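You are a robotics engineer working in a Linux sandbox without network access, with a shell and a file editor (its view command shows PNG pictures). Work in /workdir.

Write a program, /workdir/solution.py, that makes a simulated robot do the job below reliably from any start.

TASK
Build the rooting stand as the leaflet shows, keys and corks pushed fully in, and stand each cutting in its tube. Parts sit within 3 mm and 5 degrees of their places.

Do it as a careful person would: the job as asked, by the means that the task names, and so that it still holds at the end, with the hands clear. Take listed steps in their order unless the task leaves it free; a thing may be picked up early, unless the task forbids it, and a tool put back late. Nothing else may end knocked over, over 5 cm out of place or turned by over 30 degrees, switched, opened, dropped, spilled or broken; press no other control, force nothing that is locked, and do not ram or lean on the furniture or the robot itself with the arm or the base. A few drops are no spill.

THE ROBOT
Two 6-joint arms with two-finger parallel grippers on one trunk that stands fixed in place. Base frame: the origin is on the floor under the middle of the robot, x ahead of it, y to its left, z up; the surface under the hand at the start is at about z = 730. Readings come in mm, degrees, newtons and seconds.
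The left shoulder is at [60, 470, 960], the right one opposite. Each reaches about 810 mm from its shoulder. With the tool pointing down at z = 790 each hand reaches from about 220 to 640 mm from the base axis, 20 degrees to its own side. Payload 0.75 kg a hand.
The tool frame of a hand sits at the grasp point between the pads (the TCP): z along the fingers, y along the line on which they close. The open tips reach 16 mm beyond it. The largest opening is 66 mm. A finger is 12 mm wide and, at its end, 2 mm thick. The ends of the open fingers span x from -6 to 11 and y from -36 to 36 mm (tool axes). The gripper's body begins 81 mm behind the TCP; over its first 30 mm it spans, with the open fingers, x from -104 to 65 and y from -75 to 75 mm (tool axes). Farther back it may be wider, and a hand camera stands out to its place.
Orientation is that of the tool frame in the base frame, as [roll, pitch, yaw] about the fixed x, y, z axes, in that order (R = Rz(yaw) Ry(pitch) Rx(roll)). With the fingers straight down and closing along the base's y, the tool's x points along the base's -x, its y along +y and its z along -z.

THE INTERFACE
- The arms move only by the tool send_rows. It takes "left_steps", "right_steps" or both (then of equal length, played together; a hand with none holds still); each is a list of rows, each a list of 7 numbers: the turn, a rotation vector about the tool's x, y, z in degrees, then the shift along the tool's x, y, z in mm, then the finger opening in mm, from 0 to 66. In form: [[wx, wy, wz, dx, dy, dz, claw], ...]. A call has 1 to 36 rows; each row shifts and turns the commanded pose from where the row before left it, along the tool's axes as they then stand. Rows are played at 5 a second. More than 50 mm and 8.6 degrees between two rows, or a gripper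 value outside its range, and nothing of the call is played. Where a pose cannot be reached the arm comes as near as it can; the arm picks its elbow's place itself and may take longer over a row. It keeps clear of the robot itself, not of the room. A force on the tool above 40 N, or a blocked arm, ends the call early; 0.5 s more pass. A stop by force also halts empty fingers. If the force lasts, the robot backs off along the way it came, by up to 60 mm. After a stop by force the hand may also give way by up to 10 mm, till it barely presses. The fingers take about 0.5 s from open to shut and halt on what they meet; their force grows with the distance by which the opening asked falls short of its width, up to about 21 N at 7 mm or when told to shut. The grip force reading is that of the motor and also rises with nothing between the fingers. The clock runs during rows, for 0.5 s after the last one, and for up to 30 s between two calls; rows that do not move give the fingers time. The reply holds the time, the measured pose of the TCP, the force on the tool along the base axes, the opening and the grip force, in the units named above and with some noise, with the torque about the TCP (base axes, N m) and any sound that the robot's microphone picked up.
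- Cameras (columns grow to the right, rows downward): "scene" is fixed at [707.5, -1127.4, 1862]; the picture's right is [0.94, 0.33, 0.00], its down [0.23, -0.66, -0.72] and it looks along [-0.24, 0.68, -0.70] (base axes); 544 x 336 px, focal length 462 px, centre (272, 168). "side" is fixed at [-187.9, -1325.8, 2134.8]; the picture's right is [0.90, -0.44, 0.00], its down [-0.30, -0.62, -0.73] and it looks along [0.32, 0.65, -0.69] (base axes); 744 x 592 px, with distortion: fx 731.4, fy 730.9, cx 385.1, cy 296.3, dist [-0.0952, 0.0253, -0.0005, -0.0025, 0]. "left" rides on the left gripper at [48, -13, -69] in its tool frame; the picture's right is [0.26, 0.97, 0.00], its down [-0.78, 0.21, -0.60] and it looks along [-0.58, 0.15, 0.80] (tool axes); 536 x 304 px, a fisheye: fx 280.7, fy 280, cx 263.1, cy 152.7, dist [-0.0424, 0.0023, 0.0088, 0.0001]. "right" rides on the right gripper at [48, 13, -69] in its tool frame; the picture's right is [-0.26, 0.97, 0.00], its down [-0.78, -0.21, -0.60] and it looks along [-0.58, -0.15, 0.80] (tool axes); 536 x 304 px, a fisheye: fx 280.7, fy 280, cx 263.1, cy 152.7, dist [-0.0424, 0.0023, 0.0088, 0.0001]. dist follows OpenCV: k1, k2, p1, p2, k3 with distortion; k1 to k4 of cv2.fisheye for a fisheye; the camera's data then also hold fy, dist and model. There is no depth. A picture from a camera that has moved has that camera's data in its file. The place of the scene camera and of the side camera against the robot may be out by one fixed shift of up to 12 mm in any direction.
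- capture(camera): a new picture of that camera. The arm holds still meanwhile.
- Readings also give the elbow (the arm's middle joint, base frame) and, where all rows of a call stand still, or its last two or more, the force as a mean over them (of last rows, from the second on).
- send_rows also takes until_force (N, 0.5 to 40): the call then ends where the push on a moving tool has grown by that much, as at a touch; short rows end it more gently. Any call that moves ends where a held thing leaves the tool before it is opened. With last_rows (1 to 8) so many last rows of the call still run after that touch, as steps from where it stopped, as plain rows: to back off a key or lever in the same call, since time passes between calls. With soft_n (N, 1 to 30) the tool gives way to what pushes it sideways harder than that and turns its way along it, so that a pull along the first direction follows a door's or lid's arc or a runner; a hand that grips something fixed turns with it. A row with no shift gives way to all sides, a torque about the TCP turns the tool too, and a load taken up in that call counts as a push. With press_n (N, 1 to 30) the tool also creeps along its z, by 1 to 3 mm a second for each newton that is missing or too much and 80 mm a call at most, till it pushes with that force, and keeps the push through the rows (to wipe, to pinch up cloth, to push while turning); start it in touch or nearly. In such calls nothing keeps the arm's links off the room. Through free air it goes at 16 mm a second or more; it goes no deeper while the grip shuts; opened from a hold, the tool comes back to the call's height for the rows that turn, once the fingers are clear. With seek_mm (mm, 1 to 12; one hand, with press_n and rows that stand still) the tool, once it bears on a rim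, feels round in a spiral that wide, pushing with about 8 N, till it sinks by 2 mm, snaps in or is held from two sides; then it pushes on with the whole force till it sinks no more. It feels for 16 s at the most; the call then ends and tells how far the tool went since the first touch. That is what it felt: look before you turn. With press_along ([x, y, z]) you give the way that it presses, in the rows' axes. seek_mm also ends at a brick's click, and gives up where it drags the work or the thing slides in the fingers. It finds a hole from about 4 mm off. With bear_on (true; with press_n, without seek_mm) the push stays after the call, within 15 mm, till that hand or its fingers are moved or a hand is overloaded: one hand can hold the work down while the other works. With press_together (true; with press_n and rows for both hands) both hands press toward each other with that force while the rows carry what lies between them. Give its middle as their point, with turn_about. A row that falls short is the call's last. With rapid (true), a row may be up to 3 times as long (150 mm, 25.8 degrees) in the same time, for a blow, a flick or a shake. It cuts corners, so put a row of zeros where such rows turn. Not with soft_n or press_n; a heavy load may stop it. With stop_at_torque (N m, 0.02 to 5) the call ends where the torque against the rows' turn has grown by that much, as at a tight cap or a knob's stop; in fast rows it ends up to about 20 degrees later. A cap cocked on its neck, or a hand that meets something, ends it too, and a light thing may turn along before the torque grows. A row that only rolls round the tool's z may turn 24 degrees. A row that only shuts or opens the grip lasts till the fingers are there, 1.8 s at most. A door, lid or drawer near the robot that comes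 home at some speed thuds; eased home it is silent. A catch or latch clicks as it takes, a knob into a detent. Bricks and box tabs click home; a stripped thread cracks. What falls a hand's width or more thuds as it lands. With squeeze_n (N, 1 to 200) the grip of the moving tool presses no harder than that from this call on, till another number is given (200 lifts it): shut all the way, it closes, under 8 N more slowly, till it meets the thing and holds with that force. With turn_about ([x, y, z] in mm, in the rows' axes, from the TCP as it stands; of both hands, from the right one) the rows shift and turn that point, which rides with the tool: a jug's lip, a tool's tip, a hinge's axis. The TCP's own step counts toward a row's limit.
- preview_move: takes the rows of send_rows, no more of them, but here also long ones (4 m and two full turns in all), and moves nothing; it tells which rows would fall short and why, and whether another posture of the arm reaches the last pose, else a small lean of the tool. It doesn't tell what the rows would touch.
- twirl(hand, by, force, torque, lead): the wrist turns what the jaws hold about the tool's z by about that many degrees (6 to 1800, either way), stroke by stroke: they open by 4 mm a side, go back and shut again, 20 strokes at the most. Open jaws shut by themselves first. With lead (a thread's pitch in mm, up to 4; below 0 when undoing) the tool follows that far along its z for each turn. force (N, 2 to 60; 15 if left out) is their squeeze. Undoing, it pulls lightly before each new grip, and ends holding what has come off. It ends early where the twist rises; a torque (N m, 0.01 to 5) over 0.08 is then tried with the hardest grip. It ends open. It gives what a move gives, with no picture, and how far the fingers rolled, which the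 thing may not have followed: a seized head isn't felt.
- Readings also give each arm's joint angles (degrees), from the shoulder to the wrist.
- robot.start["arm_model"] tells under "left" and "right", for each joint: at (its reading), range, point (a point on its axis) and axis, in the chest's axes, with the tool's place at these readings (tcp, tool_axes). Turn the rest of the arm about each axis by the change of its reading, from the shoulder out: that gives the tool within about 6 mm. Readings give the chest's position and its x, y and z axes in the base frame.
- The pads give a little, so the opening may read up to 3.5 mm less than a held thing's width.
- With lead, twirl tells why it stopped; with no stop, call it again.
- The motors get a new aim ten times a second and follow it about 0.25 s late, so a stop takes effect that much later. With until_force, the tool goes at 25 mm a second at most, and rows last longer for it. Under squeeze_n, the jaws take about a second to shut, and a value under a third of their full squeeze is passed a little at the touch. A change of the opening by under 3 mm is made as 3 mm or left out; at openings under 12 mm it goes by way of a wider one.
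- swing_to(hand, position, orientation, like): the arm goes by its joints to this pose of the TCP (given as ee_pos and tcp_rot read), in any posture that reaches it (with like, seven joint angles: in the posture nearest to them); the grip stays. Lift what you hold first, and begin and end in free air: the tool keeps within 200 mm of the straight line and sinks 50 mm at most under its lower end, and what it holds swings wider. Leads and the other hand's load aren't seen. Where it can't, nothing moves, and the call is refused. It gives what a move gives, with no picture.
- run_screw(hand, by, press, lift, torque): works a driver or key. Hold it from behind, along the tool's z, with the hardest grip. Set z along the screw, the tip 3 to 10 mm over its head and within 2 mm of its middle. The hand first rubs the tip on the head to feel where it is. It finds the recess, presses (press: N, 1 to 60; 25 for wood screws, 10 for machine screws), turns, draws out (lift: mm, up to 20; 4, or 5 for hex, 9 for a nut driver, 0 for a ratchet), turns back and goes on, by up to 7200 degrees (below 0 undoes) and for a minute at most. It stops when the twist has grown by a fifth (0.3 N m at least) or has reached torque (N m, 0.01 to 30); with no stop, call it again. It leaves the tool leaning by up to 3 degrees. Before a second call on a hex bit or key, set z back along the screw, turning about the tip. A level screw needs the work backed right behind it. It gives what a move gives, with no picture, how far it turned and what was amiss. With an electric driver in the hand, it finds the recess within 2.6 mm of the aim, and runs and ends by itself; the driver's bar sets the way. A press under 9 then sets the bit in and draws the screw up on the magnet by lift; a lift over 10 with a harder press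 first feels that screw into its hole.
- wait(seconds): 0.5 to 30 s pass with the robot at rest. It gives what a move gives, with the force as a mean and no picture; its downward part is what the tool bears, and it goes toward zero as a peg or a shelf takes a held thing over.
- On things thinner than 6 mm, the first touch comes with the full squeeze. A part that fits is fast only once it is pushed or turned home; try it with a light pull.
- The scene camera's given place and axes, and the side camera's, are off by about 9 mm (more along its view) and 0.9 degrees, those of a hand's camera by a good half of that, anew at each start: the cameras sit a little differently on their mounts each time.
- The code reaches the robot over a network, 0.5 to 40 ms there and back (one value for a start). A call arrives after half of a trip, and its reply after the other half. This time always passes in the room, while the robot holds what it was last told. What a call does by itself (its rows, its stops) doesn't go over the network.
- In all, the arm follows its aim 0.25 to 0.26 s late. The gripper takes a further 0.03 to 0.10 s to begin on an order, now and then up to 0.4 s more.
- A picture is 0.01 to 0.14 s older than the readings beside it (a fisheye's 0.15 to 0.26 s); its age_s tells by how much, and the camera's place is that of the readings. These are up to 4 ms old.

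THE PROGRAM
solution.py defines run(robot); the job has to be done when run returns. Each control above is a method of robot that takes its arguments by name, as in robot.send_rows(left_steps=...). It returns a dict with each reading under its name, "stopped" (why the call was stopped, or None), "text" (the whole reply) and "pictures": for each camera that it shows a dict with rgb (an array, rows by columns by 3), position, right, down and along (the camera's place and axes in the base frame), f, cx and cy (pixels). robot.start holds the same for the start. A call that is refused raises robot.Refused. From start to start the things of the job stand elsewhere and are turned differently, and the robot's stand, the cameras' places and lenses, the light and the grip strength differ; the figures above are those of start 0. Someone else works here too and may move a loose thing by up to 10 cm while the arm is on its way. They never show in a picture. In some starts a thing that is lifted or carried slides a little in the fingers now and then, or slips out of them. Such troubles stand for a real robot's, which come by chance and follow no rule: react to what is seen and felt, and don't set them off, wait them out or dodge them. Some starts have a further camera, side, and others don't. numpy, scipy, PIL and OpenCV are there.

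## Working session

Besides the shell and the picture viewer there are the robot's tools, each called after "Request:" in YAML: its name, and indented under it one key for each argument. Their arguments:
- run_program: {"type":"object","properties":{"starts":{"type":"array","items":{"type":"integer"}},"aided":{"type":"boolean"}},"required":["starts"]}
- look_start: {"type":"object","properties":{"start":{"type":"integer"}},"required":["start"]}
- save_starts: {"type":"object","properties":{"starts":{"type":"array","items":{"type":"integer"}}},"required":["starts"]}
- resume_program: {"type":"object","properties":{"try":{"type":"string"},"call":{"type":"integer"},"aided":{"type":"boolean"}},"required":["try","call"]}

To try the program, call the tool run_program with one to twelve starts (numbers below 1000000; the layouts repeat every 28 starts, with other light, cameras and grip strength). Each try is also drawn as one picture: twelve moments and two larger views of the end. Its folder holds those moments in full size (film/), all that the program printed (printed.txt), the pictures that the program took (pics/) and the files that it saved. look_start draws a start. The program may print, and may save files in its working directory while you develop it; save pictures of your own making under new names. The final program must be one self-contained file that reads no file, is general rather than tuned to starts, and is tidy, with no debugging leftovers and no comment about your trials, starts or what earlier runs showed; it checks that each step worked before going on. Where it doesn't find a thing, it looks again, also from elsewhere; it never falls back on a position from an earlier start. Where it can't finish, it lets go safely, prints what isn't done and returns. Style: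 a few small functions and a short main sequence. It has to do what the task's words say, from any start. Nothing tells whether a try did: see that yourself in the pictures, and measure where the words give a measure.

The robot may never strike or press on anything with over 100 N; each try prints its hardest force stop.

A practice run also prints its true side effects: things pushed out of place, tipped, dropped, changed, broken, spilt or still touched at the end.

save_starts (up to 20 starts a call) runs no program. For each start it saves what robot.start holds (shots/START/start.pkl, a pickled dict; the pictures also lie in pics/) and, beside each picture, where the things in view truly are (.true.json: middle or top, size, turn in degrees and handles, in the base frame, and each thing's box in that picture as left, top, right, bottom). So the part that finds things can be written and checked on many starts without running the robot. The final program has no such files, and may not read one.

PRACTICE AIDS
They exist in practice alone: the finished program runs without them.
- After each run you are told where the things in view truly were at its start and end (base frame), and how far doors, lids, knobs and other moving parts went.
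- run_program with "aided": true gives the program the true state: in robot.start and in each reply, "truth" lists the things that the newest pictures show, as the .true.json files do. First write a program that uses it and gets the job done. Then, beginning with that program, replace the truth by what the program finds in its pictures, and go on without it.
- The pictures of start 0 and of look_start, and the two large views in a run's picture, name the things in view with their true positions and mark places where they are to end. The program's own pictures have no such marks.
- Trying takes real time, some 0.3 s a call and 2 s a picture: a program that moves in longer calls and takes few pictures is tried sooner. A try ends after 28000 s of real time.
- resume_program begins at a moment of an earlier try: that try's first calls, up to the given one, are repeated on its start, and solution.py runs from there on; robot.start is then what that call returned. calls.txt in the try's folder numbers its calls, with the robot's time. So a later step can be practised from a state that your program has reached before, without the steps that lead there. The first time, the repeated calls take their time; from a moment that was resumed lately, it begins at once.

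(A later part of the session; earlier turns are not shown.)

```bash
cd /workdir; sed -n 1,260p src/g_job.py
```

```text
# ---------------------------------------------------------------- the job

SURVEY = np.radians([
    [15, 5, 95, 15, 45, -150], [20, 25, 70, -15, 80, -135], [30, 35, 45, 0, 95, -135], [55, 10, 95, -30, 55, -150],
    [45, 15, 80, -30, 70, -60], [25, 15, 80, 15, 75, 15], [10, -15, 115, 15, 95, 15], [60, 40, 40, 0, 115, 30],
    [40, 5, 95, 0, 65, 60], [60, 40, 50, -15, 55, 135], [40, 45, 35, 15, 85, 105], [5, 15, 90, 30, 50, 135]])
PARK = np.radians([-20, -15, 100, 0, 85, 0])
MIRROR = {"left": np.array([-1, 1, 1, -1, 1, -1]), "right": 1}

# A part's place in the base's frame and the way back out of it. Along that way, the part comes free at depth,
# is safely guided from guided on, and may be let go at loose.
Step = namedtuple("Step", "kind place way depth guided loose")
ENDS = [turn(z=a) for a in (0, np.pi)]
STEPS = [*(Step(UPRIGHT, shift(x, 0, 6.6), UP, 13.4, 0, 0) for x in MORTISES[::-1]),
         Step(WIDE_RAIL, shift(z=42.8), UP, 64.6, 0, 0), Step(NARROW_RAIL, shift(z=75.8), UP, 31.6, 0, 0),
         *(Step(KEY, end @ shift(-95.2, 0, 86.4), -end[:3, 0], 28.1, 19, 13) for end in ENDS),
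         *(Step(TUBE, shift(x, 0, 6), UP, 79.8, 67, 2) for x in SOCKETS[::-1]),
         *(Step(CORK, shift(x, 0, 96), UP, 10, 3, 1.5) for x in SOCKETS[::-1]),
         *(Step(kind, shift(x, 0, 8.5) @ turn(z=60 * DEG), UP, 108.5, 92, 15) for kind, x in zip(CUTTINGS, SOCKETS[::-1]))]
# The keys sit loosely and may creep out, so they are gone over again after the corks and at the end.
STEPS = STEPS[:12] + STEPS[4:6] + STEPS[12:] + STEPS[4:6]


class Failed(Exception):
    """Something has not worked; the step can be begun again."""


class Job:
    """The two arms and all that is known about the things on the table."""

    def __init__(self, robot):
        self.parts, self.sounds = [PLATFORM], []
        self.arms = [Arm(robot, side, self.sounds) for side in SHOULDERS]
        self.arms[0].partner, self.arms[1].partner = self.arms[::-1]

    def others(self, part):
        return [p for p in self.parts if p is not part]

    def with_fitted(self, part):
        return [part, *(p for p in self.parts if p.holder is part)]

    def loose(self, *kinds):
        return [p for p in self.parts if p.kind in kinds and not p.holder]

    def held(self):
        return [p for p in self.parts if p.holder in self.arms]

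    def off_place(self, part, step, anchor):
        """How far a part lies out along the way into its place, and how far beside that way."""
        off = apply(inv(anchor.pose), part.middle) - apply(step.place, part.kind.middle)
        return off @ step.way, norm(np.cross(off, step.way))

    def step_near(self, part, before):
        """The step whose way in the part lies on, at most so far before it begins."""
        for step in STEPS:
            out, aside = self.off_place(part, step, self.base)
            if step.kind is part.kind and -10 < out < step.depth + before and aside < 15:
                return step

    def feel_hold(self):
        """Makes sure that nothing has left the fingers. What has may have dropped into its place, or has to be found."""
        for part in self.held():
            if part.holder.width < part.width / 2:
                self.release(part, min(part.width + 12, 66))
                if step := self.step_near(part, 0):
                    part.put(self.base.pose @ step.place, self.base)
                else:
                    self.look_for(part)
                raise Failed(f"the {part.kind.name} has slipped out of the fingers")

    def travel(self, arm, joints):
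        """Takes an arm to these joint angles, if there is a clear way; tells whether it has got there."""
        for _ in range(2):
            arm.renew_aim()
            path = route(arm, joints, self.parts)
            played = path is not None and arm.follow(path)
            self.feel_hold()
            arrived = arm.miss(tool_pose(arm.side, joints)) < 15
            if arrived or not played:
                break
        return arrived

    def park(self, arm):
        """Takes an arm out of the way, if need be after the other one or after raising the hand."""
        def home(which):
            joints = PARK * MIRROR[which.side]
            return abs(which.joints - joints).max() < 5 * DEG or self.travel(which, joints)

        if not (home(arm) or home(arm.partner) and home(arm) or arm.line(shift(z=60) @ arm.pose) and home(arm)):
            raise Failed("the arm has no clear way back")

    def go(self, arm, target):
        self.park(arm.partner)
        if joint_room(arm.side, target) < -3 or not self.travel(arm, joints_for(arm.side, target)):
            raise Failed("the arm has no clear way")

    def look_from(self, arm, postures):
        return [arm.look() for joints in postures if self.travel(arm, joints)]

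    def look_at(self, place, distance):
        arm = self.arms[int(place[1] < 70)]
        self.park(arm.partner)
        arm.grip(66)
        return self.look_from(arm, viewpoints(arm, place, place, distance, 3, self.parts)) or [arm.look()]

    def watch(self, arm, place, anchor, count):
        """Pictures of a place and what lies around it by the other hand, from so many new sides, and then by this one."""
        watcher, beside = arm.partner, place + 70 * unit(anchor.middle - place)
        watcher.grip(66)
        views = self.look_from(watcher, viewpoints(watcher, place, beside, 220, count, self.parts, .5))
        return [*(views or [watcher.look()]), arm.look()]

    def look_around(self, variation=0):
        views = []
        for arm in self.arms:
            self.park(arm.partner)
            arm.grip(66)
            views += self.look_from(arm, SURVEY * MIRROR[arm.side] + RANDOM.uniform(-1, 1, SURVEY.shape) * variation * DEG)
        return views

    def survey(self):
        """Looks over the table with both hands, and finds everything on it."""
        views = self.look_around()
        parts = calibrate(self.arms, views)
        self.base, left, right = parts[0], parts[3].middle[1], parts[4].middle[1]
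        self.edge, self.lane, self.lane_width = table_edge(views), (left + right) / 2, left - right - 220
        parts += search(UPRIGHT, views, parts[:3], (300, 700, left - 130, left), 2)
        for kind, area in ((LEAFLET, (620, 850, -300, 200)), (TRAY, (300, 700, -650, -300))):
            parts += search(kind, views, parts, area, sure=False)
        parts += [Part(GAP, shift(self.edge, 0, TABLE)), Part(CLUTTER, parts[3].pose)]
        for kind, count in (*((kind, 1) for kind in CUTTINGS), (KEY, 2), (CORK, 3), (TUBE, 3)):
            across = (left - 260, left + 115) if kind is KEY else (right - 160, left - 100)
            parts += search(kind, views, parts, (self.edge, 780, *across), count)
        self.parts += parts
        for part in self.loose(*CUTTINGS):
            part.give = 10

    def locate(self, part):
        """Looks closely at a loose part, and farther around if it has been moved; gives the close views."""
        kind, others, close = part.kind, self.others(part), 130 + part.kind.size / 2
        for distance, reach in ((close, 35), (340, 140), (close, 35)):
            x, y, _ = part.middle
            views = self.look_at(part.middle, distance)
            masks = {v: v.unexplained([] if kind in CUTTINGS else others, kind.glass) for v in views}
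            found = [refit(kind, part.pose, masks, others), *search(kind, views, others, (x - reach, x + reach, y - reach, y + reach))]
            best = max(found, key=lambda p: (p.seen, p.match + p.likeness))
            if best.seen:
                if norm(best.middle - part.middle) > 10:
                    part.misses = []
                turned_over = kind is TUBE and part.origin is not None and best.pose[:3, 2] @ part.pose[:3, 2] < -.5
                part.put(best.pose @ END_FOR_END if turned_over else best.pose)
                if distance == close:
                    return views
        if part is not self.base:
            self.parts.remove(part)
        raise Failed(f"the {kind.name} isn't to be seen")

    def look_all_over(self, kind):
        """Looks over the whole table for a part that is missing."""
        found = search(kind, self.look_around(5), self.parts, (self.edge, 780, -600, 480))
        self.parts += found
        return found

    def look_for(self, part):
        """Looks for a part that has got away, nearby and then all over. If it lies nowhere, it may be in the stand."""
        kind, step = part.kind, self.step_near(part, 25)
        kind.allow_falls()
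        part.put(resting(kind, pose(part.pose[:3, :3])[None], part.middle)[0])
        part.origin = None
        with suppress(Failed):
            self.locate(part)
        if part not in self.parts and not self.look_all_over(kind) and step:
            self.parts.append(Part(kind, self.base.pose @ step.place, self.base))

    def way_off(self, arm, tool):
        """The shift that draws the open fingers off from this pose with the most room."""
        ends = retreats(tool)
        room = np.minimum(hand_room(arm.side, ends, np.full(2, arm.opening), self.parts), (4, 3.9))
        return (ends[room.argmax()] - tool)[:3, 3]

    def leave(self, arm, opening):
        arm.grip(opening)
        arm.line(shift(*self.way_off(arm, arm.pose)) @ arm.pose)

    def take(self, part, move, views):
        """Pinches a part, with two looks at it on the way in."""
        if not move.comfort:
            raise Failed(f"the {part.kind.name} can't be reached")
        arm = move.arm
        arm.grip(move.opening)
        back = self.way_off(arm, move.start @ move.grasp)
        part.misses.append(move.start @ move.grasp)
        self.go(arm, shift(*back) @ move.start @ move.grasp)
        part.put(move.start, mm=2, degrees=part.kind.tilts(move.start) * 3 + .3)
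        for share, tolerance, tries in ((.5, 3, 2), (0, 1.5, 4)):
            views = [*views, arm.look()]
            adjust(views, [part], [part.slack, *(v.hand_slack for v in views[:-1])], self.parts)
            part.match = adjust(views[-1:], [part], [part.slack], self.parts, (1,))
            miss = arm.settle(shift(*back * share) @ part.pose @ move.grasp, tolerance, tries) if part.match > .4 else np.inf
            if miss > 5 + 6 * share:
                self.leave(arm, move.opening)
                raise Failed(f"the {part.kind.name} has been moved, or something is in the fingers' way")
        along_pads = (inv(arm.pose) @ part.pose @ move.grasp)[:3, 3] * [1, 0, 1]
        arm.grip(0)
        if abs(arm.width + 1 - move.width) > 3:
            self.leave(arm, move.opening)
            part.kind.allow_falls()
            raise Failed(f"the {part.kind.name} isn't between the fingers")
        part.put(arm.pose @ shift(*along_pads) @ inv(move.grasp), arm)
        part.width, part.origin, part.misses, part.give = arm.width, part.pose, [], 0
        self.sounds.clear()

    def release(self, part, opening, holder=None):
        arm = part.holder
        part.put(part.pose, holder, .5, .5)
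        self.leave(arm, opening)

    def track_anchor(self, anchor, views):
        """Finds the stand or a mat as it lies to the hand in the last of these views."""
        for view in views[:-1]:
            view.hand_slack.keep(1.5, .2)
        track(self.with_fitted(level(anchor, 0)), views, self.parts, anchor.pose, (8, 8, 3), (2.5, 2.5, 1), (.3, .3, 1.5), .62)
        for view in views:
            view.hand_slack.keep(0, 0)

    def sight(self, part, anchor, count):
        """Finds the held part and what it goes into; the free hand looks from so many new sides, or more if need be."""
        arm = part.holder
        for sides in (count, 2, 2):
            self.feel_hold()
            views = self.watch(arm, part.pose[:3, 3], anchor, sides)
            self.track_anchor(anchor, views)
            if anchor.match > .6:
                break
        track([part], views, self.parts, arm.pose @ PAD @ turn(x=np.pi / 2), (7, 7, 10), (2, 2, 1), (1.5, 1.5, 4), .7)
        return views

    def insert(self, part, anchor, step):
        """Brings the held part before its place and eases it in; where it catches, looks and tries again."""
        arm, over = part.holder, UP * (1 - step.way[2])

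        def tool(out, aside=(0, 0, 0)):
            return anchor.pose @ shift(*step.way * out + aside) @ step.place @ inv(part.pose) @ arm.pose

        def left():
            return (inv(anchor.pose) @ part.pose - step.place)[:3, 3] @ step.way

        def astray():
            return norm(np.cross((inv(anchor.pose) @ part.pose - step.place)[:3, 3], step.way)) > 5 or anchor.match < .55

        def back_off(out):
            arm.line(shift(*anchor.pose[:3, :3] @ step.way * (out - left())) @ arm.pose)
            self.feel_hold()

        def ease(until):
            wiggles = 0
            while left() > until + .5 and wiggles < 2:
                before = left()
```

```bash
cd /workdir; sed -n 261,500p src/g_job.py
```

```text
                goal = max(before - (4 if before > step.depth - 12 else 6), until - 1.5)
                arm.line(tool(goal), touching=True)
                self.feel_hold()
                if before - left() < .3 * (before - goal):
                    if left() < until + 2:
                        break
                    across = np.cross(step.way, (0, 1, 0))
                    ring = [tool(left() - 2, np.cos(a) * across * 1.2 + (0, 2.2 * np.sin(a), 0)) for a in np.arange(1, 11) * np.pi / 4]
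                    arm.follow(joints_for(arm.side, np.array([*ring, tool(left() - 2)])), touching=True)
                    self.feel_hold()
                    wiggles = wiggles + 1 if before - left() < 2 else 0

        self.go(arm, tool(step.depth + 12, 4 * over))
        self.sight(part, anchor, 2)
        for attempt in range(4 if part.kind is TUBE else 6):
            if (step.guided or astray()) and left() < step.depth + 5:
                back_off(step.depth + 5)
            elif left() > step.depth + 6:
                arm.line(tool(step.depth + 5, 3 * over))
            arm.settle(tool(min(left() + 3, step.depth + 3)), 1, 4)
            ease(step.guided)
            self.sight(part, anchor, attempt % 2 * 2)
            if left() < step.guided + 4 and not astray():
                return ease(step.loose if step.guided else left())
        back_off(step.depth + 12)
        if part.kind is TUBE and part.origin[2, 2] < .8:
            part.put(part.pose @ END_FOR_END, arm)
            part.origin = part.origin @ END_FOR_END
        raise Failed(f"the {part.kind.name} won't go in")

    def lift(self, part):
        """Lifts the held part until it is clear."""
        heights = np.arange(45, 130, 20)
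        room = part_room(part.kind, np.array([shift(z=z) @ part.pose for z in heights]), self.others(part))
        part.holder.line(shift(z=heights[np.argmax(room > 2)]) @ part.holder.pose)
        self.feel_hold()

    def set_down(self, part, place):
        """Lowers the held part to a place on the table, on a mat or in a rack."""
        mat = min(self.loose(LEFT_MAT, RIGHT_MAT), key=lambda p: norm(p.middle - place[:3, 3]))
        racked = part_room(part.kind, shift(6, 6, 6) @ place[None], [mat])[0] < 0
        self.insert(part, mat, Step(part.kind, inv(mat.pose) @ place, UP, 34 if racked else 3, 0, 0))

    def work_at(self, poses, opening):
        """Takes the arm that finds it easiest to a little before the easiest of these poses; gives both."""
        poses = poses.reshape(-1, 4, 4)
        ease = np.array([comfort(arm.side, poses, np.full(len(poses), opening), [], self.parts) for arm in self.arms])
        if not ease.any():
            raise Failed("there is no room for the hand")
        i, j = np.unravel_index(ease.argmax(), ease.shape)
        arm, on_base = self.arms[i], inv(self.base.pose) @ poses[j]
        arm.grip(opening)
        self.go(arm, poses[j] @ shift(z=-25))
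        self.track_anchor(self.base, [arm.look()])
        return arm, self.base.pose @ on_base

    def squeeze_key(self, step, out):
        """Pinches the key's head and the upright together, above the key's shank."""
        pinch = self.base.pose @ step.place @ shift(-8 - max(out - 15, 0), 0, 11.5) @ turn(z=np.pi / 2)
        leans = np.array([shift(z=5 * abs(np.sin(a))) @ turn(y=np.pi + a) for a in np.radians([-75, *range(-60, 61, 20), 75])])
        arm, target = self.work_at(pinch @ leans[:, None] @ circle(2) @ shift(-4.5, 0, -13), min(2 * out + 40, 66))
        arm.settle(target @ shift(z=-10), 2)
        arm.settle(target, 1.2, 3)
        for _ in range(2):
            arm.grip(0)
            arm.grip(arm.width + 12)
        self.leave(arm, arm.opening)
        return arm

    def press_cork(self, step, out):
        """Presses the cork down with the fingertips on its rim."""
        leans = spin(1, np.pi + np.radians([0, -12, 12, -24, 24]))
        top = self.base.pose @ step.place @ shift(z=23 + max(out, 0))
        arm, target = self.work_at(top @ circle(24)[:, None] @ leans @ shift(-4.5, 0, -13), 17)
        arm.settle(shift(z=2) @ target, 1.2)
        arm.line(shift(z=-4) @ target, touching=True)
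        arm.send([arm.aim] * 10, press_n=25, press_along=(-UP @ arm.pose[:3, :3]).tolist())
        arm.line(shift(z=35) @ arm.pose, touching=True)
        arm.renew_aim()
        return arm

    def check(self, part, step, arm):
        """How far a part has yet to go into its place. Where it seems not to be there, it is looked at again."""
        expected = inv(self.base.pose) @ part.pose
        for beside in (arm, None, None):
            part.put(self.base.pose @ expected, self.base)
            views = self.watch(beside, part.middle, self.base, 1) if beside else self.look_at(part.middle, 190)
            self.track_anchor(self.base, views)
            place = self.base.pose @ step.place
            track([part], views, self.parts, place @ turn(x=np.pi / 2), 1 + 9 * abs(step.way[[0, 2, 1]]), 2, 2, .68)
            part.put(part.pose, self.base, .5, .5)
            out, aside = self.off_place(part, step, self.base)
            if shows(part, place, views) and out < step.loose + 8 and aside < (14 if part.kind in CUTTINGS else 4):
                return out
        part.put(self.base.pose @ step.place)
        self.look_for(part)
        raise Failed(f"the {part.kind.name} isn't in its place")

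    def seat(self, part, step, arm):
        """Makes sure that a part is in its place. A key is pushed fully in, and a cork till it snaps home."""
        for pushes in range(5):
            out = self.check(part, step, arm)
            if part.kind is KEY and out > .9 + .4 * pushes:
                arm = self.squeeze_key(step, out)
            elif part.kind is CORK and self.sounds.count("snap") <= self.sounds.count("pop") and (pushes < 3 or out > 2):
                arm = self.press_cork(step, out)
            else:
                return
            part.put(self.base.pose @ step.place, self.base)
        raise Failed(f"the {part.kind.name} won't go fully in")

    def aside(self, part, putting, keep_free=()):
        """The best move that takes a part to where it is out of the way and easier to take on to its place."""
        others = self.others(part)
        return stopover(self.arms, part, putting, free_spots(part.kind, [*others, *keep_free], self.edge), others)

    def set_aside(self, part, move, views):
        self.take(part, move, views)
        self.lift(part)
        self.set_down(part, move.end)
        self.release(part, move.opening)

    def putting(self, step, base):
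        """How comfortably each grasp lets a part go in the stand. A key is best watched from behind."""
        way = base[:3, :3] @ step.way * (step.depth + 12 - step.loose)
        place = base @ shift(*step.way * step.loose) @ step.place
        putting, *askew = (reachings(self.arms, Part(step.kind, place @ turn(z=a * DEG)), self.parts, (way, way + 10 * UP))
                           for a in ((0, -20, 20) if step.kind in CUTTINGS else (0,)))
        for arm, other in itertools.product(self.arms, askew):
            (values, ends), (more, more_ends) = putting[arm], other[arm]
            better = more / 4 > values
            values[better], ends[better] = more[better] / 4, more_ends[better]
        if step.kind is KEY:
            for values, _ in putting.values():
                values[[grasp.tool[0, 0] > -.5 for grasp in grasps(KEY)]] /= 2
        return putting

    def base_way(self):
        """Poses that lead the base, turning midway between the mats, to where both arms can work on it."""
        start = self.base.pose
        place = shift(max(345, self.edge + 100), np.clip(20, self.lane - 32, self.lane + 32), TABLE) @ turn(z=30 * DEG)
        stations = np.r_[[start], glide(start, min(place @ BASE.symmetries, key=lambda M: norm(rotvec(inv(start) @ M))), 30)]
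        leeway = np.maximum(self.lane_width / 2 - apply(stations, BASE.solid.corners)[..., 1].max(1) + stations[:, 1, 3], 0)
        beyond = stations[:, 1, 3] - np.clip(stations[:, 1, 3], self.lane - leeway, self.lane + leeway)
        stations[:, 1, 3] -= beyond - np.linspace(beyond[0], beyond[-1], 31)
        return stations

    def move_base(self):
        """Draws the base to where it is built on, after clearing its way."""
        base, swept = self.base, [Part(BASE, M) for M in self.base_way()[::3]]
        for part in self.loose(KEY, TUBE, CORK):
            outline = apply(part.pose, np.concatenate(part.kind.solid.frames))
            if BASE.solid.distance(apply(inv(self.base_way()), outline)).min() < 10:
                views, step = self.locate(part), next(s for s in STEPS if s.kind is part.kind)
                self.set_aside(part, self.aside(part, self.putting(step, swept[-1].pose), swept), views)
        views = self.locate(base)
        move = drag(self.arms, self.base_way()[::6], self.others(base))
        self.take(base, move, views)
        way = self.base_way()
        move.arm.follow(joints_for(move.arm.side, shift(z=2) @ way[1:] @ move.grasp))
        self.feel_hold()
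        move.arm.line(way[-1] @ move.grasp)
        self.release(base, move.opening)
        self.locate(base)
        if base.pose[0, 0] < 0:
            base.put(base.pose @ turn(z=np.pi))
        if norm(base.middle - apply(way[-1], BASE.middle)) > 20 or base.pose[1, 0] < .3:
            raise Failed("the base hasn't come along")

    def fetch(self, step):
        """Picks up a part for this step, by way of other places if it lies awkwardly; gives it and the move."""
        kind, putting = step.kind, self.putting(step, self.base.pose)

        def direct(part):
            return best_move(grasps(kind), reachings(self.arms, part, self.others(part)), putting)

        if not (self.loose(kind) or self.look_all_over(kind)):
            raise Failed(f"no {kind.name} is to be found")
        part = max(self.loose(kind), key=lambda p: direct(p).comfort)
        for haste in np.array([1, 3, 9, 27, 1000]) * (10 if kind in CUTTINGS else 1):
            views, move = self.locate(part), direct(part)
            if move.comfort * haste > .1 or move.comfort * haste > (aside := self.aside(part, putting)).comfort:
                self.take(part, move, views)
                self.lift(part)
                return part, move
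            self.set_aside(part, aside, views)
        raise Failed(f"the {kind.name} can't be taken so that it goes in")

    def fit(self, step):
        """Brings a part to its place in the stand, unless one is there, and sees that it sits well."""
        if self.base.match < .6:
            self.track_anchor(self.base, self.look_at(self.base.middle, 260))
        part, arm = next((p for p in self.parts if p.kind is step.kind and self.step_near(p, 0) is step), None), None
        if part is None:
            part, move = self.fetch(step)
            arm, place = move.arm, shift(*-step.way * step.loose) @ inv(self.base.pose) @ move.end
            self.insert(part, self.base, step._replace(place=place))
            self.release(part, move.opening, self.base)
            if step.kind is not KEY:
                part.put(self.base.pose @ place, self.base)
        self.seat(part, step, arm)

    def put_back(self):
        """Puts whatever a hand holds down where it was taken from."""
        for part in self.held():
            with suppress(Failed):
                self.lift(part)
                self.set_down(part, part.origin)
            if part.holder:
                self.release(part, min(part.width + 12, 66))

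    def attempt(self, action, *arguments):
        """Does one step of the job, and begins it again where it fails."""
        for tries_left in range(5, -1, -1):
            try:
                return action(*arguments)
            except Failed as trouble:
                print(f"Trouble: {trouble}.")
                self.put_back()
                if not tries_left:
                    raise


def run(robot):
    job, done = Job(robot), 0
    try:
        job.attempt(job.survey)
        job.attempt(job.move_base)
        for step in STEPS:
            job.attempt(job.fit, step)
            done += 1
        print("The stand is built, and each cutting stands in its tube.")
    except (Failed, robot.Refused):
        job.put_back()
        print("Not fitted or not checked:", ", ".join(step.kind.name for step in STEPS[done:]))
    for arm in job.arms:
        with suppress(Failed):
            job.park(arm)
```

```bash
cd /workdir; cat w/x_dev.py; cat w/off.py; cat w/zoom.py; cat w/t5.py; cat w/y6.py
```

```text
import sys,pickle,time,os,io,json,traceback; sys.path.insert(0,'/workdir/w'); import rec
np.set_printoptions(precision=1,suppress=True,linewidth=200)
CFG=json.load(open('/workdir/w/cfg.json'))
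KINDS={k.name:k for k in(BASE,WIDE_RAIL,NARROW_RAIL,UPRIGHT,KEY,TUBE,CORK,*CUTTINGS,LEFT_MAT,RIGHT_MAT,TRAY,LEAFLET,GAP,CLUTTER,PLATFORM.kind,HAND_BULK,FOREARM)}
CLASSES={c.__name__:c for c in(Job,Arm,Part,Slack,Step,Move,View)}
LOG=None; T0=time.process_time()
def log(*a):
    if LOG: print(f'[{ROBOT.n}]',*a,file=LOG,flush=True)
class Saver(pickle.Pickler):
    def persistent_id(s,o):
        if isinstance(o,Kind): return 'k'+o.name
        if isinstance(o,rec.Rec): return 'robot'
        if isinstance(o,type) and o.__name__ in CLASSES: return 'c'+o.__name__
    def reducer_override(s,o):
        if type(o) in(Job,Arm,Part,Slack): return object.__new__,(type(o),),o.__dict__
        if type(o) is View: return object.__new__,(View,),dict(o.__dict__,shades={},rgb=o.rgb.astype(np.float16))
        return NotImplemented
def restore(path,robot):
    class L(pickle.Unpickler):
        def persistent_load(s,i): return robot if i=='robot' else KINDS[i[1:]] if i[0]=='k' else CLASSES[i[1:]]
    return L(open(path,'rb')).load()
def dpose(A,B): D=inv(B)@A; return np.r_[A[:3,3]-B[:3,3],B[:3,:3]@rotvec(D)/DEG]
def brief(M): return f"({M[0,3]:.0f},{M[1,3]:.0f},{M[2,3]-TABLE:.0f})t{np.arccos(np.clip(M[2,2],-1,1))/DEG:.0f}h{np.arctan2(M[1,0],M[0,0])/DEG:.0f}"
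def wrap(owner,name,after):
    f=getattr(owner,name) if not isinstance(owner,dict) else owner[name]
    def g(*a,**k):
        r=f(*a,**k); after(r,*a,**k); return r
    owner.__setitem__(name,g) if isinstance(owner,dict) else setattr(owner,name,g)
def said():
    t=ROBOT.last['text']; return ' '.join(l[:160] for l in t.split('\n') if any(w in l.lower() for w in('heard','stopped','reach','click','felt','seek','press')))
def rel(job,p):
    M=inv(job.base.pose)@p.pose; return f"{M[:3,3]} z{M[:2,2]/DEG} h{np.arctan2(M[1,0],M[0,0])/DEG:.1f}"
def true_rel(p=None):
    T=ROBOT.last.get('truth') or []; b=[t for t in T if t['name']=='stand base']
    if not b: return ''
    B=shift(*b[0]['centre'])@turn(z=b[0]['yaw']*DEG)@shift(z=-10); out='TRUE '
    for t in T:
        c=apply(inv(B),t['centre'])
        if t is not b[0] and (p is None or t['name'].split()[-1] in(p.kind.name.split()[-1],'collar'*(p.kind is CORK)) and norm(np.array(t['centre'])-p.middle)<30+60*(p.kind in CUTTINGS)) and abs(c[0])<150 and abs(c[1])<30: out+=f"{t['name'][-4:]}{c.round()}t{t['tilt']} "
    return out
def true_abs(p):
    T=[t for t in ROBOT.last.get('truth') or [] if t['name'].split()[-1] in(p.kind.name.split()[-1],'collar'*(p.kind is CORK))]
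    if not T: return ''
    t=min(T,key=lambda t:norm(t['centre']-p.middle)); return f"TRUE d{(p.middle-t['centre']).round()}t{t.get('tilt')}"
def dump(name,job,views):
    for i,v in enumerate(views):
        im=cv2.resize((255*(np.clip(v.rgb[...,::-1],0,255)/255)**.7).astype(np.uint8),None,fx=2,fy=2,interpolation=cv2.INTER_CUBIC)
        for p in job.parts:
            if p.kind in PINCHES and norm(p.middle-v.eye)<330:
                for u in (v.project(apply(p.pose_in(v),seen_edges(v,p,job.parts)[0]))+.5)*2-.5: cv2.circle(im,(int(round(u[0])),int(round(u[1]))),1,(255,255,0) if not isinstance(p.holder,Arm) else(0,0,255),-1)
        cv2.imwrite(f'd{ROBOT.n:04d}_{name}{i}.jpg',im)
wrap(Arm,'line',lambda r,a,t,*x,**k: log('  line',dpose(a.pose,t),'F',a.force,'' if r else 'STOP',said()))
wrap(Arm,'grip',lambda r,a,o,**k: log('  grip',o,a.width,said()))
wrap(Job,'travel',lambda r,j,a,q: log('  go' if r else 'NOWAY',a.side,(q/DEG).round(),'err',dpose(a.pose,tool_pose(a.side,q))[:3],said()))
wrap(globals(),'search',lambda r,k,*a,**kw: log('search',k.name,[f'{brief(p.pose)} {p.match:.2f}+{p.likeness:.2f}' for p in r]))
wrap(Job,'locate',lambda r,j,p: (log('located',p.kind.name,brief(p.pose),true_abs(p)),CFG.get('dump') and dump('loc',j,r)))
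wrap(Job,'set_aside',lambda r,j,p,*a: log('aside',p.kind.name,brief(p.pose),true_abs(p)))
wrap(Job,'aside',lambda m,j,p,*a: log('plan',f'{m.comfort:.4f}',m.comfort and (m.arm.side,brief(m.end))))
wrap(Job,'take',lambda r,j,p,m,*a: log('took',p.kind.name,f'm{p.match:.2f} comfort {m.comfort:.2f} w{m.width} lean {np.arccos(-m.arm.pose[2,2])/DEG:.0f} {m.arm.side}',brief(p.pose)))
def _sight(vs,j,p,an,n):
    log('sight',rel(j,p),f'm{p.match:.2f} hand',(inv(p.holder.pose)@p.pose)[:3,3],'base',brief(an.pose),f'{an.match:.2f}',true_rel(p))
    if CFG.get('dump'): dump('sight',j,vs)
wrap(Job,'sight',_sight)
def _check(r,j,p,*a):
    log('checked',f'{r:.1f}',rel(j,p),f'm{p.match:.2f} base {j.base.match:.2f}',true_rel(p))
    if CFG.get('dump'): dump('check',j,LAST[-2:])
import collections; LAST=[]; wrap(Arm,'look',lambda r,a: (LAST.append(r),LAST.__delitem__(slice(0,-4)))); wrap(Job,'check',_check)
wrap(Arm,'send',lambda r,a,aims,**k: ('press_n' in k or 'heard' in ROBOT.last) and log('  pushed' if k else '  heard',brief(a.pose),a.force,said()))
_ren=Arm.renew_aim
def renew(a):
    if not a.aim_known: M=a.pose; _ren(a); log('  renew',a.aim_known,dpose(a.pose,M),said())
Arm.renew_aim=renew
wrap(Job,'look_all_over',lambda r,j,k: log('allover',k.name,[brief(p.pose) for p in r]))
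wrap(Job,'track_anchor',lambda r,j,an,v: an.match<.64 and log('  weak anchor',f'{an.match:.2f}',brief(an.pose)))
wrap(globals(),'shows',lambda r,p,*a: r or log('  notshown',p.kind.name,f'{p.match:.2f}',true_rel(p)))
_feel=Job.feel_hold; STAGE=[0,0]
def feel(j):
    if j.held():
        STAGE[1]+=1
        if STAGE in CFG.get('drop',{}).get(os.getcwd().split('start')[-1],[]):
            p=j.held()[0]; log('DROP',p.kind.name,brief(p.pose),rel(j,p)); a=p.holder; a.grip(min(p.width+14,66)); a.send([a.aim]*3); p.width=2*a.width+1
    _feel(j)
Job.feel_hold=feel
_init=Failed.__init__
Failed.__init__=lambda s,m: (_init(s,m),log('FAIL',m))[0]
def run(robot):
    global LOG,ROBOT
    ROBOT=robot=rec.Rec(robot); LOG=open('log.txt','w')
    if CFG.get('resume'):
        robot.n,first,job=restore('/workdir/runs/'+CFG['resume'],robot)
    else: first,job=0,Job(robot)
    for a in job.arms: a.aim_known=not CFG.get('renew')
    stages=[job.survey,job.move_base]+[lambda s=s: job.fit(s) for s in STEPS]
    try:
        for i in range(first,min(CFG.get('stop',99),len(stages))):
            pickle.dump([(p.kind.name,p.pose) for p in job.parts],open(f'parts{i}.pkl','wb')); log('==== stage',i,f'cpu {time.process_time()-T0:.0f}'); STAGE[:]=i,0; job.attempt(stages[i])
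            Saver(open(f'ck{i+1}.pkl','wb')).dump((robot.n,i+1,job)); log('ck',i+1)
    except BaseException: log(traceback.format_exc()); print(traceback.format_exc()[-100:])
    for a in job.arms:
        with suppress(Failed): job.park(a)
    log('end',true_rel())
# offline helpers
import sys,pickle,time,types,os,glob; sys.path.insert(0,'/workdir/w')
import rec,build
from mont import mont
exec(compile(build.source(),'solution_src','exec'))
np.set_printoptions(precision=2,suppress=True,linewidth=170)
class Stub:
    def __init__(s,start): s.start=start
    def capture(s,camera): return s.next
KN={'stand base':BASE,'wide rail':WIDE_RAIL,'narrow rail':NARROW_RAIL,'stand upright':UPRIGHT,'tenon key':KEY,'rooting tube':TUBE,'cork collar':CORK,**{k.name:k for k in CUTTINGS}}
def survey_run(s): return sorted(glob.glob(f'/workdir/runs/00[789]_start{s}'))[-1].split('/')[-1]
def load_views(run,n=None):
    L=rec.load(run); robot=Stub(rec.unpack(L[0][2])); arms={s:Arm(robot,s,[]) for s in SHOULDERS}; views=[]; truth={}; arms['left'].partner,arms['right'].partner=arms['right'],arms['left']
    for name,kw,r in L[1:]:
        if name=='capture':
            robot.next=rec.unpack(r); views.append(arms[kw['camera']].look()); views[-1].truth=r.get('truth')
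            for t in r.get('truth') or []: truth[(t['name'],tuple(t['centre']))]=t
            if len(views)==n: break
        elif 'left_ee_pos' in r:
            for a in arms.values(): a.take(r)
    return arms,views,list(truth.values())
def truth_part(t):
    k=KN[t['name']]; c=k.middle if k not in CUTTINGS else (k.bulk.low+k.bulk.high)/2
    return Part(k,shift(*t['centre'])@turn(z=t['yaw']*DEG)@shift(*-c))
def draw(v,parts,scale=2,gamma=.7):
    im=cv2.resize((255*(np.clip(v.rgb[...,::-1],0,255)/255)**gamma).astype(np.uint8),None,fx=scale,fy=scale,interpolation=cv2.INTER_CUBIC)
    for p in parts:
        P,_=seen_edges(v,p,parts)
        for u in (v.project(apply(p.pose_in(v),P))+.5)*scale-.5: cv2.circle(im,(int(round(u[0])),int(round(u[1]))),1 if scale>2 else 0,(255,255,0),-1)
    return im
def crop(v,parts,c,r=45,scale=4):
    im=draw(v,parts,scale); u=(v.project(np.array(c,float))*scale).astype(int); im=cv2.copyMakeBorder(im,*[r*scale]*4,0)
    return im[max(u[1],0):max(u[1],0)+2*r*scale,max(u[0],0):max(u[0],0)+2*r*scale]
def ortho(v,M,xr,yr,ppm=5,gamma=.7,tick=10):
    x,y=np.meshgrid(np.arange(*xr,1/ppm),np.arange(yr[1],yr[0],-1/ppm)); uv=v.project(apply(M,np.stack([x,y,0*x],-1).reshape(-1,3))).reshape(*x.shape,2).astype(np.float32)
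    im=cv2.remap((255*(v.rgb[...,::-1]/255)**gamma).astype(np.uint8),uv[...,0],uv[...,1],cv2.INTER_CUBIC)
    for t in range(int(np.ceil(xr[0]/tick))*tick,int(xr[1]),tick):
        X=int((t-xr[0])*ppm); cv2.line(im,(X,0),(X,8),(255,255,0)); cv2.putText(im,str(t),(X-8,18),0,.3,(255,255,0))
    for t in range(int(np.ceil(yr[0]/tick))*tick,int(yr[1]),tick):
        Y=int((yr[1]-t)*ppm); cv2.line(im,(0,Y),(8,Y),(255,255,0)); cv2.putText(im,str(t),(10,Y+3),0,.3,(255,255,0))
    return im
def calvec(a): return np.r_[[s.x.sum()/DEG for s in a.offsets],a.mount[1].x[:3],a.mount[1].x[3:]/DEG]
def calibrated(s):
    arms,views,truth=load_views(survey_run(s)); c=pickle.load(open(f'/workdir/w/cal_{s}.pkl','rb'))
    for h,a in arms.items():
        for x,y in zip((*a.offsets,a.mount[1]),c['cal'][h]): x.x=y
        learn_colours(a,[v for v in views if v.arm is a])
    for v,x in zip(views,c['hs']): v.hand_slack.x=x; v.update(); v.mask_fingers()
    K={k.name:k for k in(*KN.values(),LEFT_MAT,RIGHT_MAT,LEAFLET,TRAY)}; parts=[Part(K[n],M) for n,M in c['parts']]
    b=[p for p in parts if p.kind is BASE][0]; d=b.middle-[t for t in truth if t['name']=='stand base'][0]['centre']
    for t in truth: t['centre']=list(t['centre']+d)
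    return arms,views,truth,parts
# zoom.py run name half scale calls... : crops of raw pictures round the true place of a thing
exec(open('/workdir/w/off.py').read()); exec(open('/workdir/w/x_dev.py').read())
def replay(run,ck):
    L=rec.load(run); rb=Stub(None); n,_,job=restore(f'/workdir/runs/{run}/ck{ck}.pkl',rb)
    def view(i):
        j=max(j for j in range(i) if 'left_ee_pos' in L[j][2]); [a.take(L[j][2]) for a in job.arms]
        rb.next=rec.unpack(L[i][2]); v=job.arms[L[i][1]['camera']=='right'].look(); v.truth=L[i][2].get('truth'); return v
    return L,job,view
def grid(ims,cols):
    ims=ims+[0*ims[0]]*(-len(ims)%cols); cv2.imwrite('/workdir/w/a.png',np.vstack([np.hstack(ims[i:i+cols]) for i in range(0,len(ims),cols)]))
def caps(L,a,b): return [i for i in range(a,b+1) if L[i][0]=='capture']
Part.give,Part.origin,Part.misses=0,None,[]; Arm.sounds,Arm.aim_known=[],True; Job.sounds=[]
ROBOT=types.SimpleNamespace(last={},n=0)
exec(open('/workdir/w/zoom.py').read())
import re
NAMES={k.name:n for n,k in KN.items()}
def centre(p): return p.middle if p.kind not in CUTTINGS else apply(p.pose,(p.kind.bulk.low+p.kind.bulk.high)/2)
def looks(run,pattern):
    log=open(f'runs/{run}/log.txt').read(); st=[(int(a),int(b)) for a,b in re.findall(r'\[(\d+)\] ==== stage (\d+)',log)]; cur=None
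    for m in re.finditer(rf'\[(\d+)\] search ({pattern}) ',log):
        n=int(m[1]); kind=KINDS[m[2]]; s=[s for i,s in st if i<n][-1]
        if s==0 or n>900 or re.search(rf'\[{n}\] allover',log): continue
        if s!=cur: L,job,view=replay(run,s); cur=s
        views=[view(i) for i in caps(L,n-7,n)[-3:]]
        if len(views)<2: continue
        A=[np.eye(3)-np.outer(d,d) for d in (v.pose[:3,:3]@unit(np.array([0,-.3,1])) for v in views)]; place=np.linalg.solve(sum(A),sum(a@v.eye for a,v in zip(A,views)))
        far=np.mean([norm(v.eye-place) for v in views])>320
        T={(t['name'],tuple(t['centre'])):t for v in views for t in v.truth or []}.values()
        b=[t for t in T if t['name']=='stand base']; off=(job.base.middle-b[0]['centre'])*[1,1,0] if b and s>1 else np.zeros(3); off=off if norm(off)<20 else 0*off
        T=[dict(t,centre=t['centre']+off) for t in T if t['name']==NAMES[kind.name]]
        drop=[p for p in job.parts if p.kind is kind and not p.holder and (norm(p.middle-place)<25 or not any(norm(centre(p)-t['centre'])<22 for t in T))]
        yield n,kind,views,place,far,[p for p in job.parts if p not in drop],T
def verdict(p,T):
    t=min(T,key=lambda t:norm(centre(p)-t['centre']),default=None); tilt=np.arccos(np.clip(p.pose[2,2],-1,1))/DEG
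    return (norm(centre(p)-t['centre']),abs(tilt-t['tilt'])) if t else(999,99)
if __name__=='__main__':
  R0=TUBE.rests; R1=np.array([turn(y=a*DEG) for a in(0,50,70,89)])
  for run in sys.argv[1:]:
    for n,k,views,place,far,others,T in looks(run,'tube'):
        masks={v:v.unexplained(others,True) for v in views}; x,y,_=place; reach=140 if far else 35
        if far or not any(norm(t['centre']-place)<35 for t in T): continue
        Q=blobs(k,views,masks,(x-reach,x+reach,y-reach,y+reach),2); o=''; t=min(T,key=lambda t:norm(t['centre']-place)); Q=sorted(Q,key=lambda q:norm(q-t['centre']))[:1]
        for BLUR,SHARP,rests in((0,0,R0),(3,1,R0),(3,2.5,R0),(5,2.5,R0),(3,2.5,R1)):
            t0=time.process_time(); b=max((polish(k,h@rest,Q[0],masks,others) for rest in rests for h in np.array_split(k.headings,2)),key=lambda p:p.score)
            d,dt=verdict(b,T); o+=f' | {b.score:.2f} {d:4.1f} {dt:2.0f} {time.process_time()-t0:.1f}'
        print(run[-2:],n,t['tilt'],o,flush=True)
__name__='x'; exec(open('/workdir/w/y4.py').read())
def raw(view,end,mode,lo=-4,hi=7):
    eye=apply(inv(end),view.eye); y,z=np.meshgrid(np.linspace(-7,7,9),np.arange(lo,hi,.5))
    points=np.dstack([np.sign(eye[2])*np.sqrt(144-y*y),y,z]); pixels=view.project(apply(end@turn(z=np.arctan2(eye[1],eye[0])),points))
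    im=np.log(sample(view.rgb,pixels)+10)
    steps=np.median(np.diff(im,axis=0),1)
    if mode&1: steps=steps.mean(1,keepdims=True)
    if mode&2: steps=steps-np.median(steps,0)
    line=(abs(steps).sum(0)-abs(steps.sum(0))).mean()
    if mode&4: line=np.minimum(np.maximum(np.convolve(steps.mean(1),np.ones(3)),0).max(),np.maximum(-np.convolve(steps.mean(1),np.ones(3)),0).max())*3
    return line,np.interp(unit(eye)[2],(-.5,-.25,.3,.6),(0,1,1,0))*sample(view.free,pixels).min()
for mode in(0,1,2,3,5,7):
    R=[[[raw(v,E,mode) for v in vs] for E in((M,M@END_FOR_END) if l else(M@END_FOR_END,M))] for (run,n,M,vs),l in zip(D,lab) if l>=0]; R=np.array(R)
    print(mode,'closed',np.percentile(R[:,0,:,0][R[:,0,:,1]>.7],(5,15,25,50)).round(2)*100,'mouth',np.percentile(R[:,1,:,0][R[:,1,:,1]>.7],(25,50,75,90,100)).round(2)*100)
    for base in(.07,.1,.13):
        e=(np.clip(R[...,0]-base,-.15,.15)*R[...,1]).sum(2); r=e[:,0]-e[:,1]; print('  ',base,' '.join(f'{x:.2f}' for x in np.sort(r)),f'{r.mean()/r.std():.2f}')
```

```bash
cd /workdir; cat w/sub.py; cat w/k1.py; cat w/par.sh; cat w/rec.py; ls runs | grep -E "^0(0[789]|17|20)_" | tr '\n' ' '; df -h /workdir | tail -1
```

```text
def sub(f,a,b,n=1):
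    p=f if '/' in f else f'/workdir/src/{f}'; s=open(p).read(); assert s.count(a)>=1,(f,a); open(p,'w').write(s.replace(a,b) if n==0 else s.replace(a,b,n))
def between(f,a,b,new):
    p=f if '/' in f else f'/workdir/src/{f}'; s=open(p).read(); i=s.index(a); j=s.index(b,i) if b else len(s); open(p,'w').write(s[:i]+new+s[j:])
exec(open('/workdir/w/zoom.py').read())
for s,ck in ((56,20),(59,20),(63,20),(65,20),(71,20),(73,20),(80,20),(83,20),(56,14),(73,14),(65,14)):
    n,_,job=restore(f'/workdir/runs/020_start{s}/ck{ck}.pkl',Stub(None)); B=job.base.pose
    for step in STEPS[4:6]:
      o=f"{s} {ck} {'near' if step is STEPS[4] else 'far '}"
      for tilt in (0,-10,10,-20,20):
        opening=42
        pinch=B@step.place@shift(-8,0,11.5)@turn(y=tilt*DEG)@turn(z=np.pi/2); A=np.radians([-75,-60,-45,-30,-15,0,15,30,45,60,75])
        leans=np.array([shift(z=5*abs(np.sin(a)))@turn(y=np.pi+a) for a in A]); P=(pinch@leans[:,None]@circle(2)@shift(-4.5,0,-13)).reshape(-1,4,4)
        c=np.array([comfort(arm.side,P,np.full(len(P),opening),[],job.parts).reshape(-1,2).max(1) for arm in job.arms]); i,j=np.unravel_index(c.argmax(),c.shape)
        o+=f" | {tilt}: {'lr'[i]}{A[j]/DEG:4.0f} {c.max():.2f}"
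      print(o)
#!/bin/bash
# par.sh script starts...
export OMP_NUM_THREADS=1 OPENBLAS_NUM_THREADS=1
f=$1; shift; a=("$@"); n=$(( (${#a[@]}+1)/2 ))
python3 $f ${a[@]:0:$n} > /workdir/w/o1.txt 2>&1 &
python3 $f ${a[@]:$n} > /workdir/w/o2.txt 2>&1; wait
cat /workdir/w/o1.txt /workdir/w/o2.txt | sed 's/np.float64//g;s/array//g;s/  */ /g;s/\b0\.\([0-9]\)/.\1/g'
import pickle,time,cv2,numpy as np
def pack(r):
    r=dict(r); r['pictures']={k:dict(p,rgb=cv2.imencode('.png',p['rgb'])[1]) for k,p in (r.get('pictures') or {}).items()}; return r
def unpack(r):
    r=dict(r); r['pictures']={k:dict(p,rgb=cv2.imdecode(p['rgb'],1)) for k,p in r['pictures'].items()}; return r
class Rec:
    def __init__(s,robot): s.robot=robot; s.start=robot.start; s.Refused=robot.Refused; s.f=open('rec.pkl','wb'); s.n=0; s.last=robot.start; s.truth={}; s.log('start',{},robot.start)
    def log(s,name,kw,r): pickle.dump((name,kw,pack(r)),s.f); s.f.flush()
    def __getattr__(s,name):
        def call(**kw):
            r=getattr(s.robot,name)(**kw); s.n+=1; s.log(name,kw,r); s.last=r; return r
        return call
def load(run):
    out=[]
    with open(f'/workdir/runs/{run}/rec.pkl','rb') as f:
        while True:
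            try: out.append(pickle.load(f))
            except EOFError: return out
007_start1 007_start10 007_start2 007_start3 007_start4 007_start5 007_start6 007_start7 007_start8 007_start9 008_start0 008_start11 008_start12 008_start13 008_start14 008_start15 008_start16 008_start17 008_start18 009_start19 009_start20 009_start21 009_start22 009_start23 009_start24 009_start25 009_start26 009_start27 017_start30 017_start32 017_start34 017_start36 017_start38 017_start40 017_start41 017_start46 017_start50 017_start51 020_start56 020_start59 020_start63 020_start65 020_start70 020_start71 020_start72 020_start73 020_start75 020_start80 020_start81 020_start83 /dev/vda        252G  7.9G   74G  10% /
```

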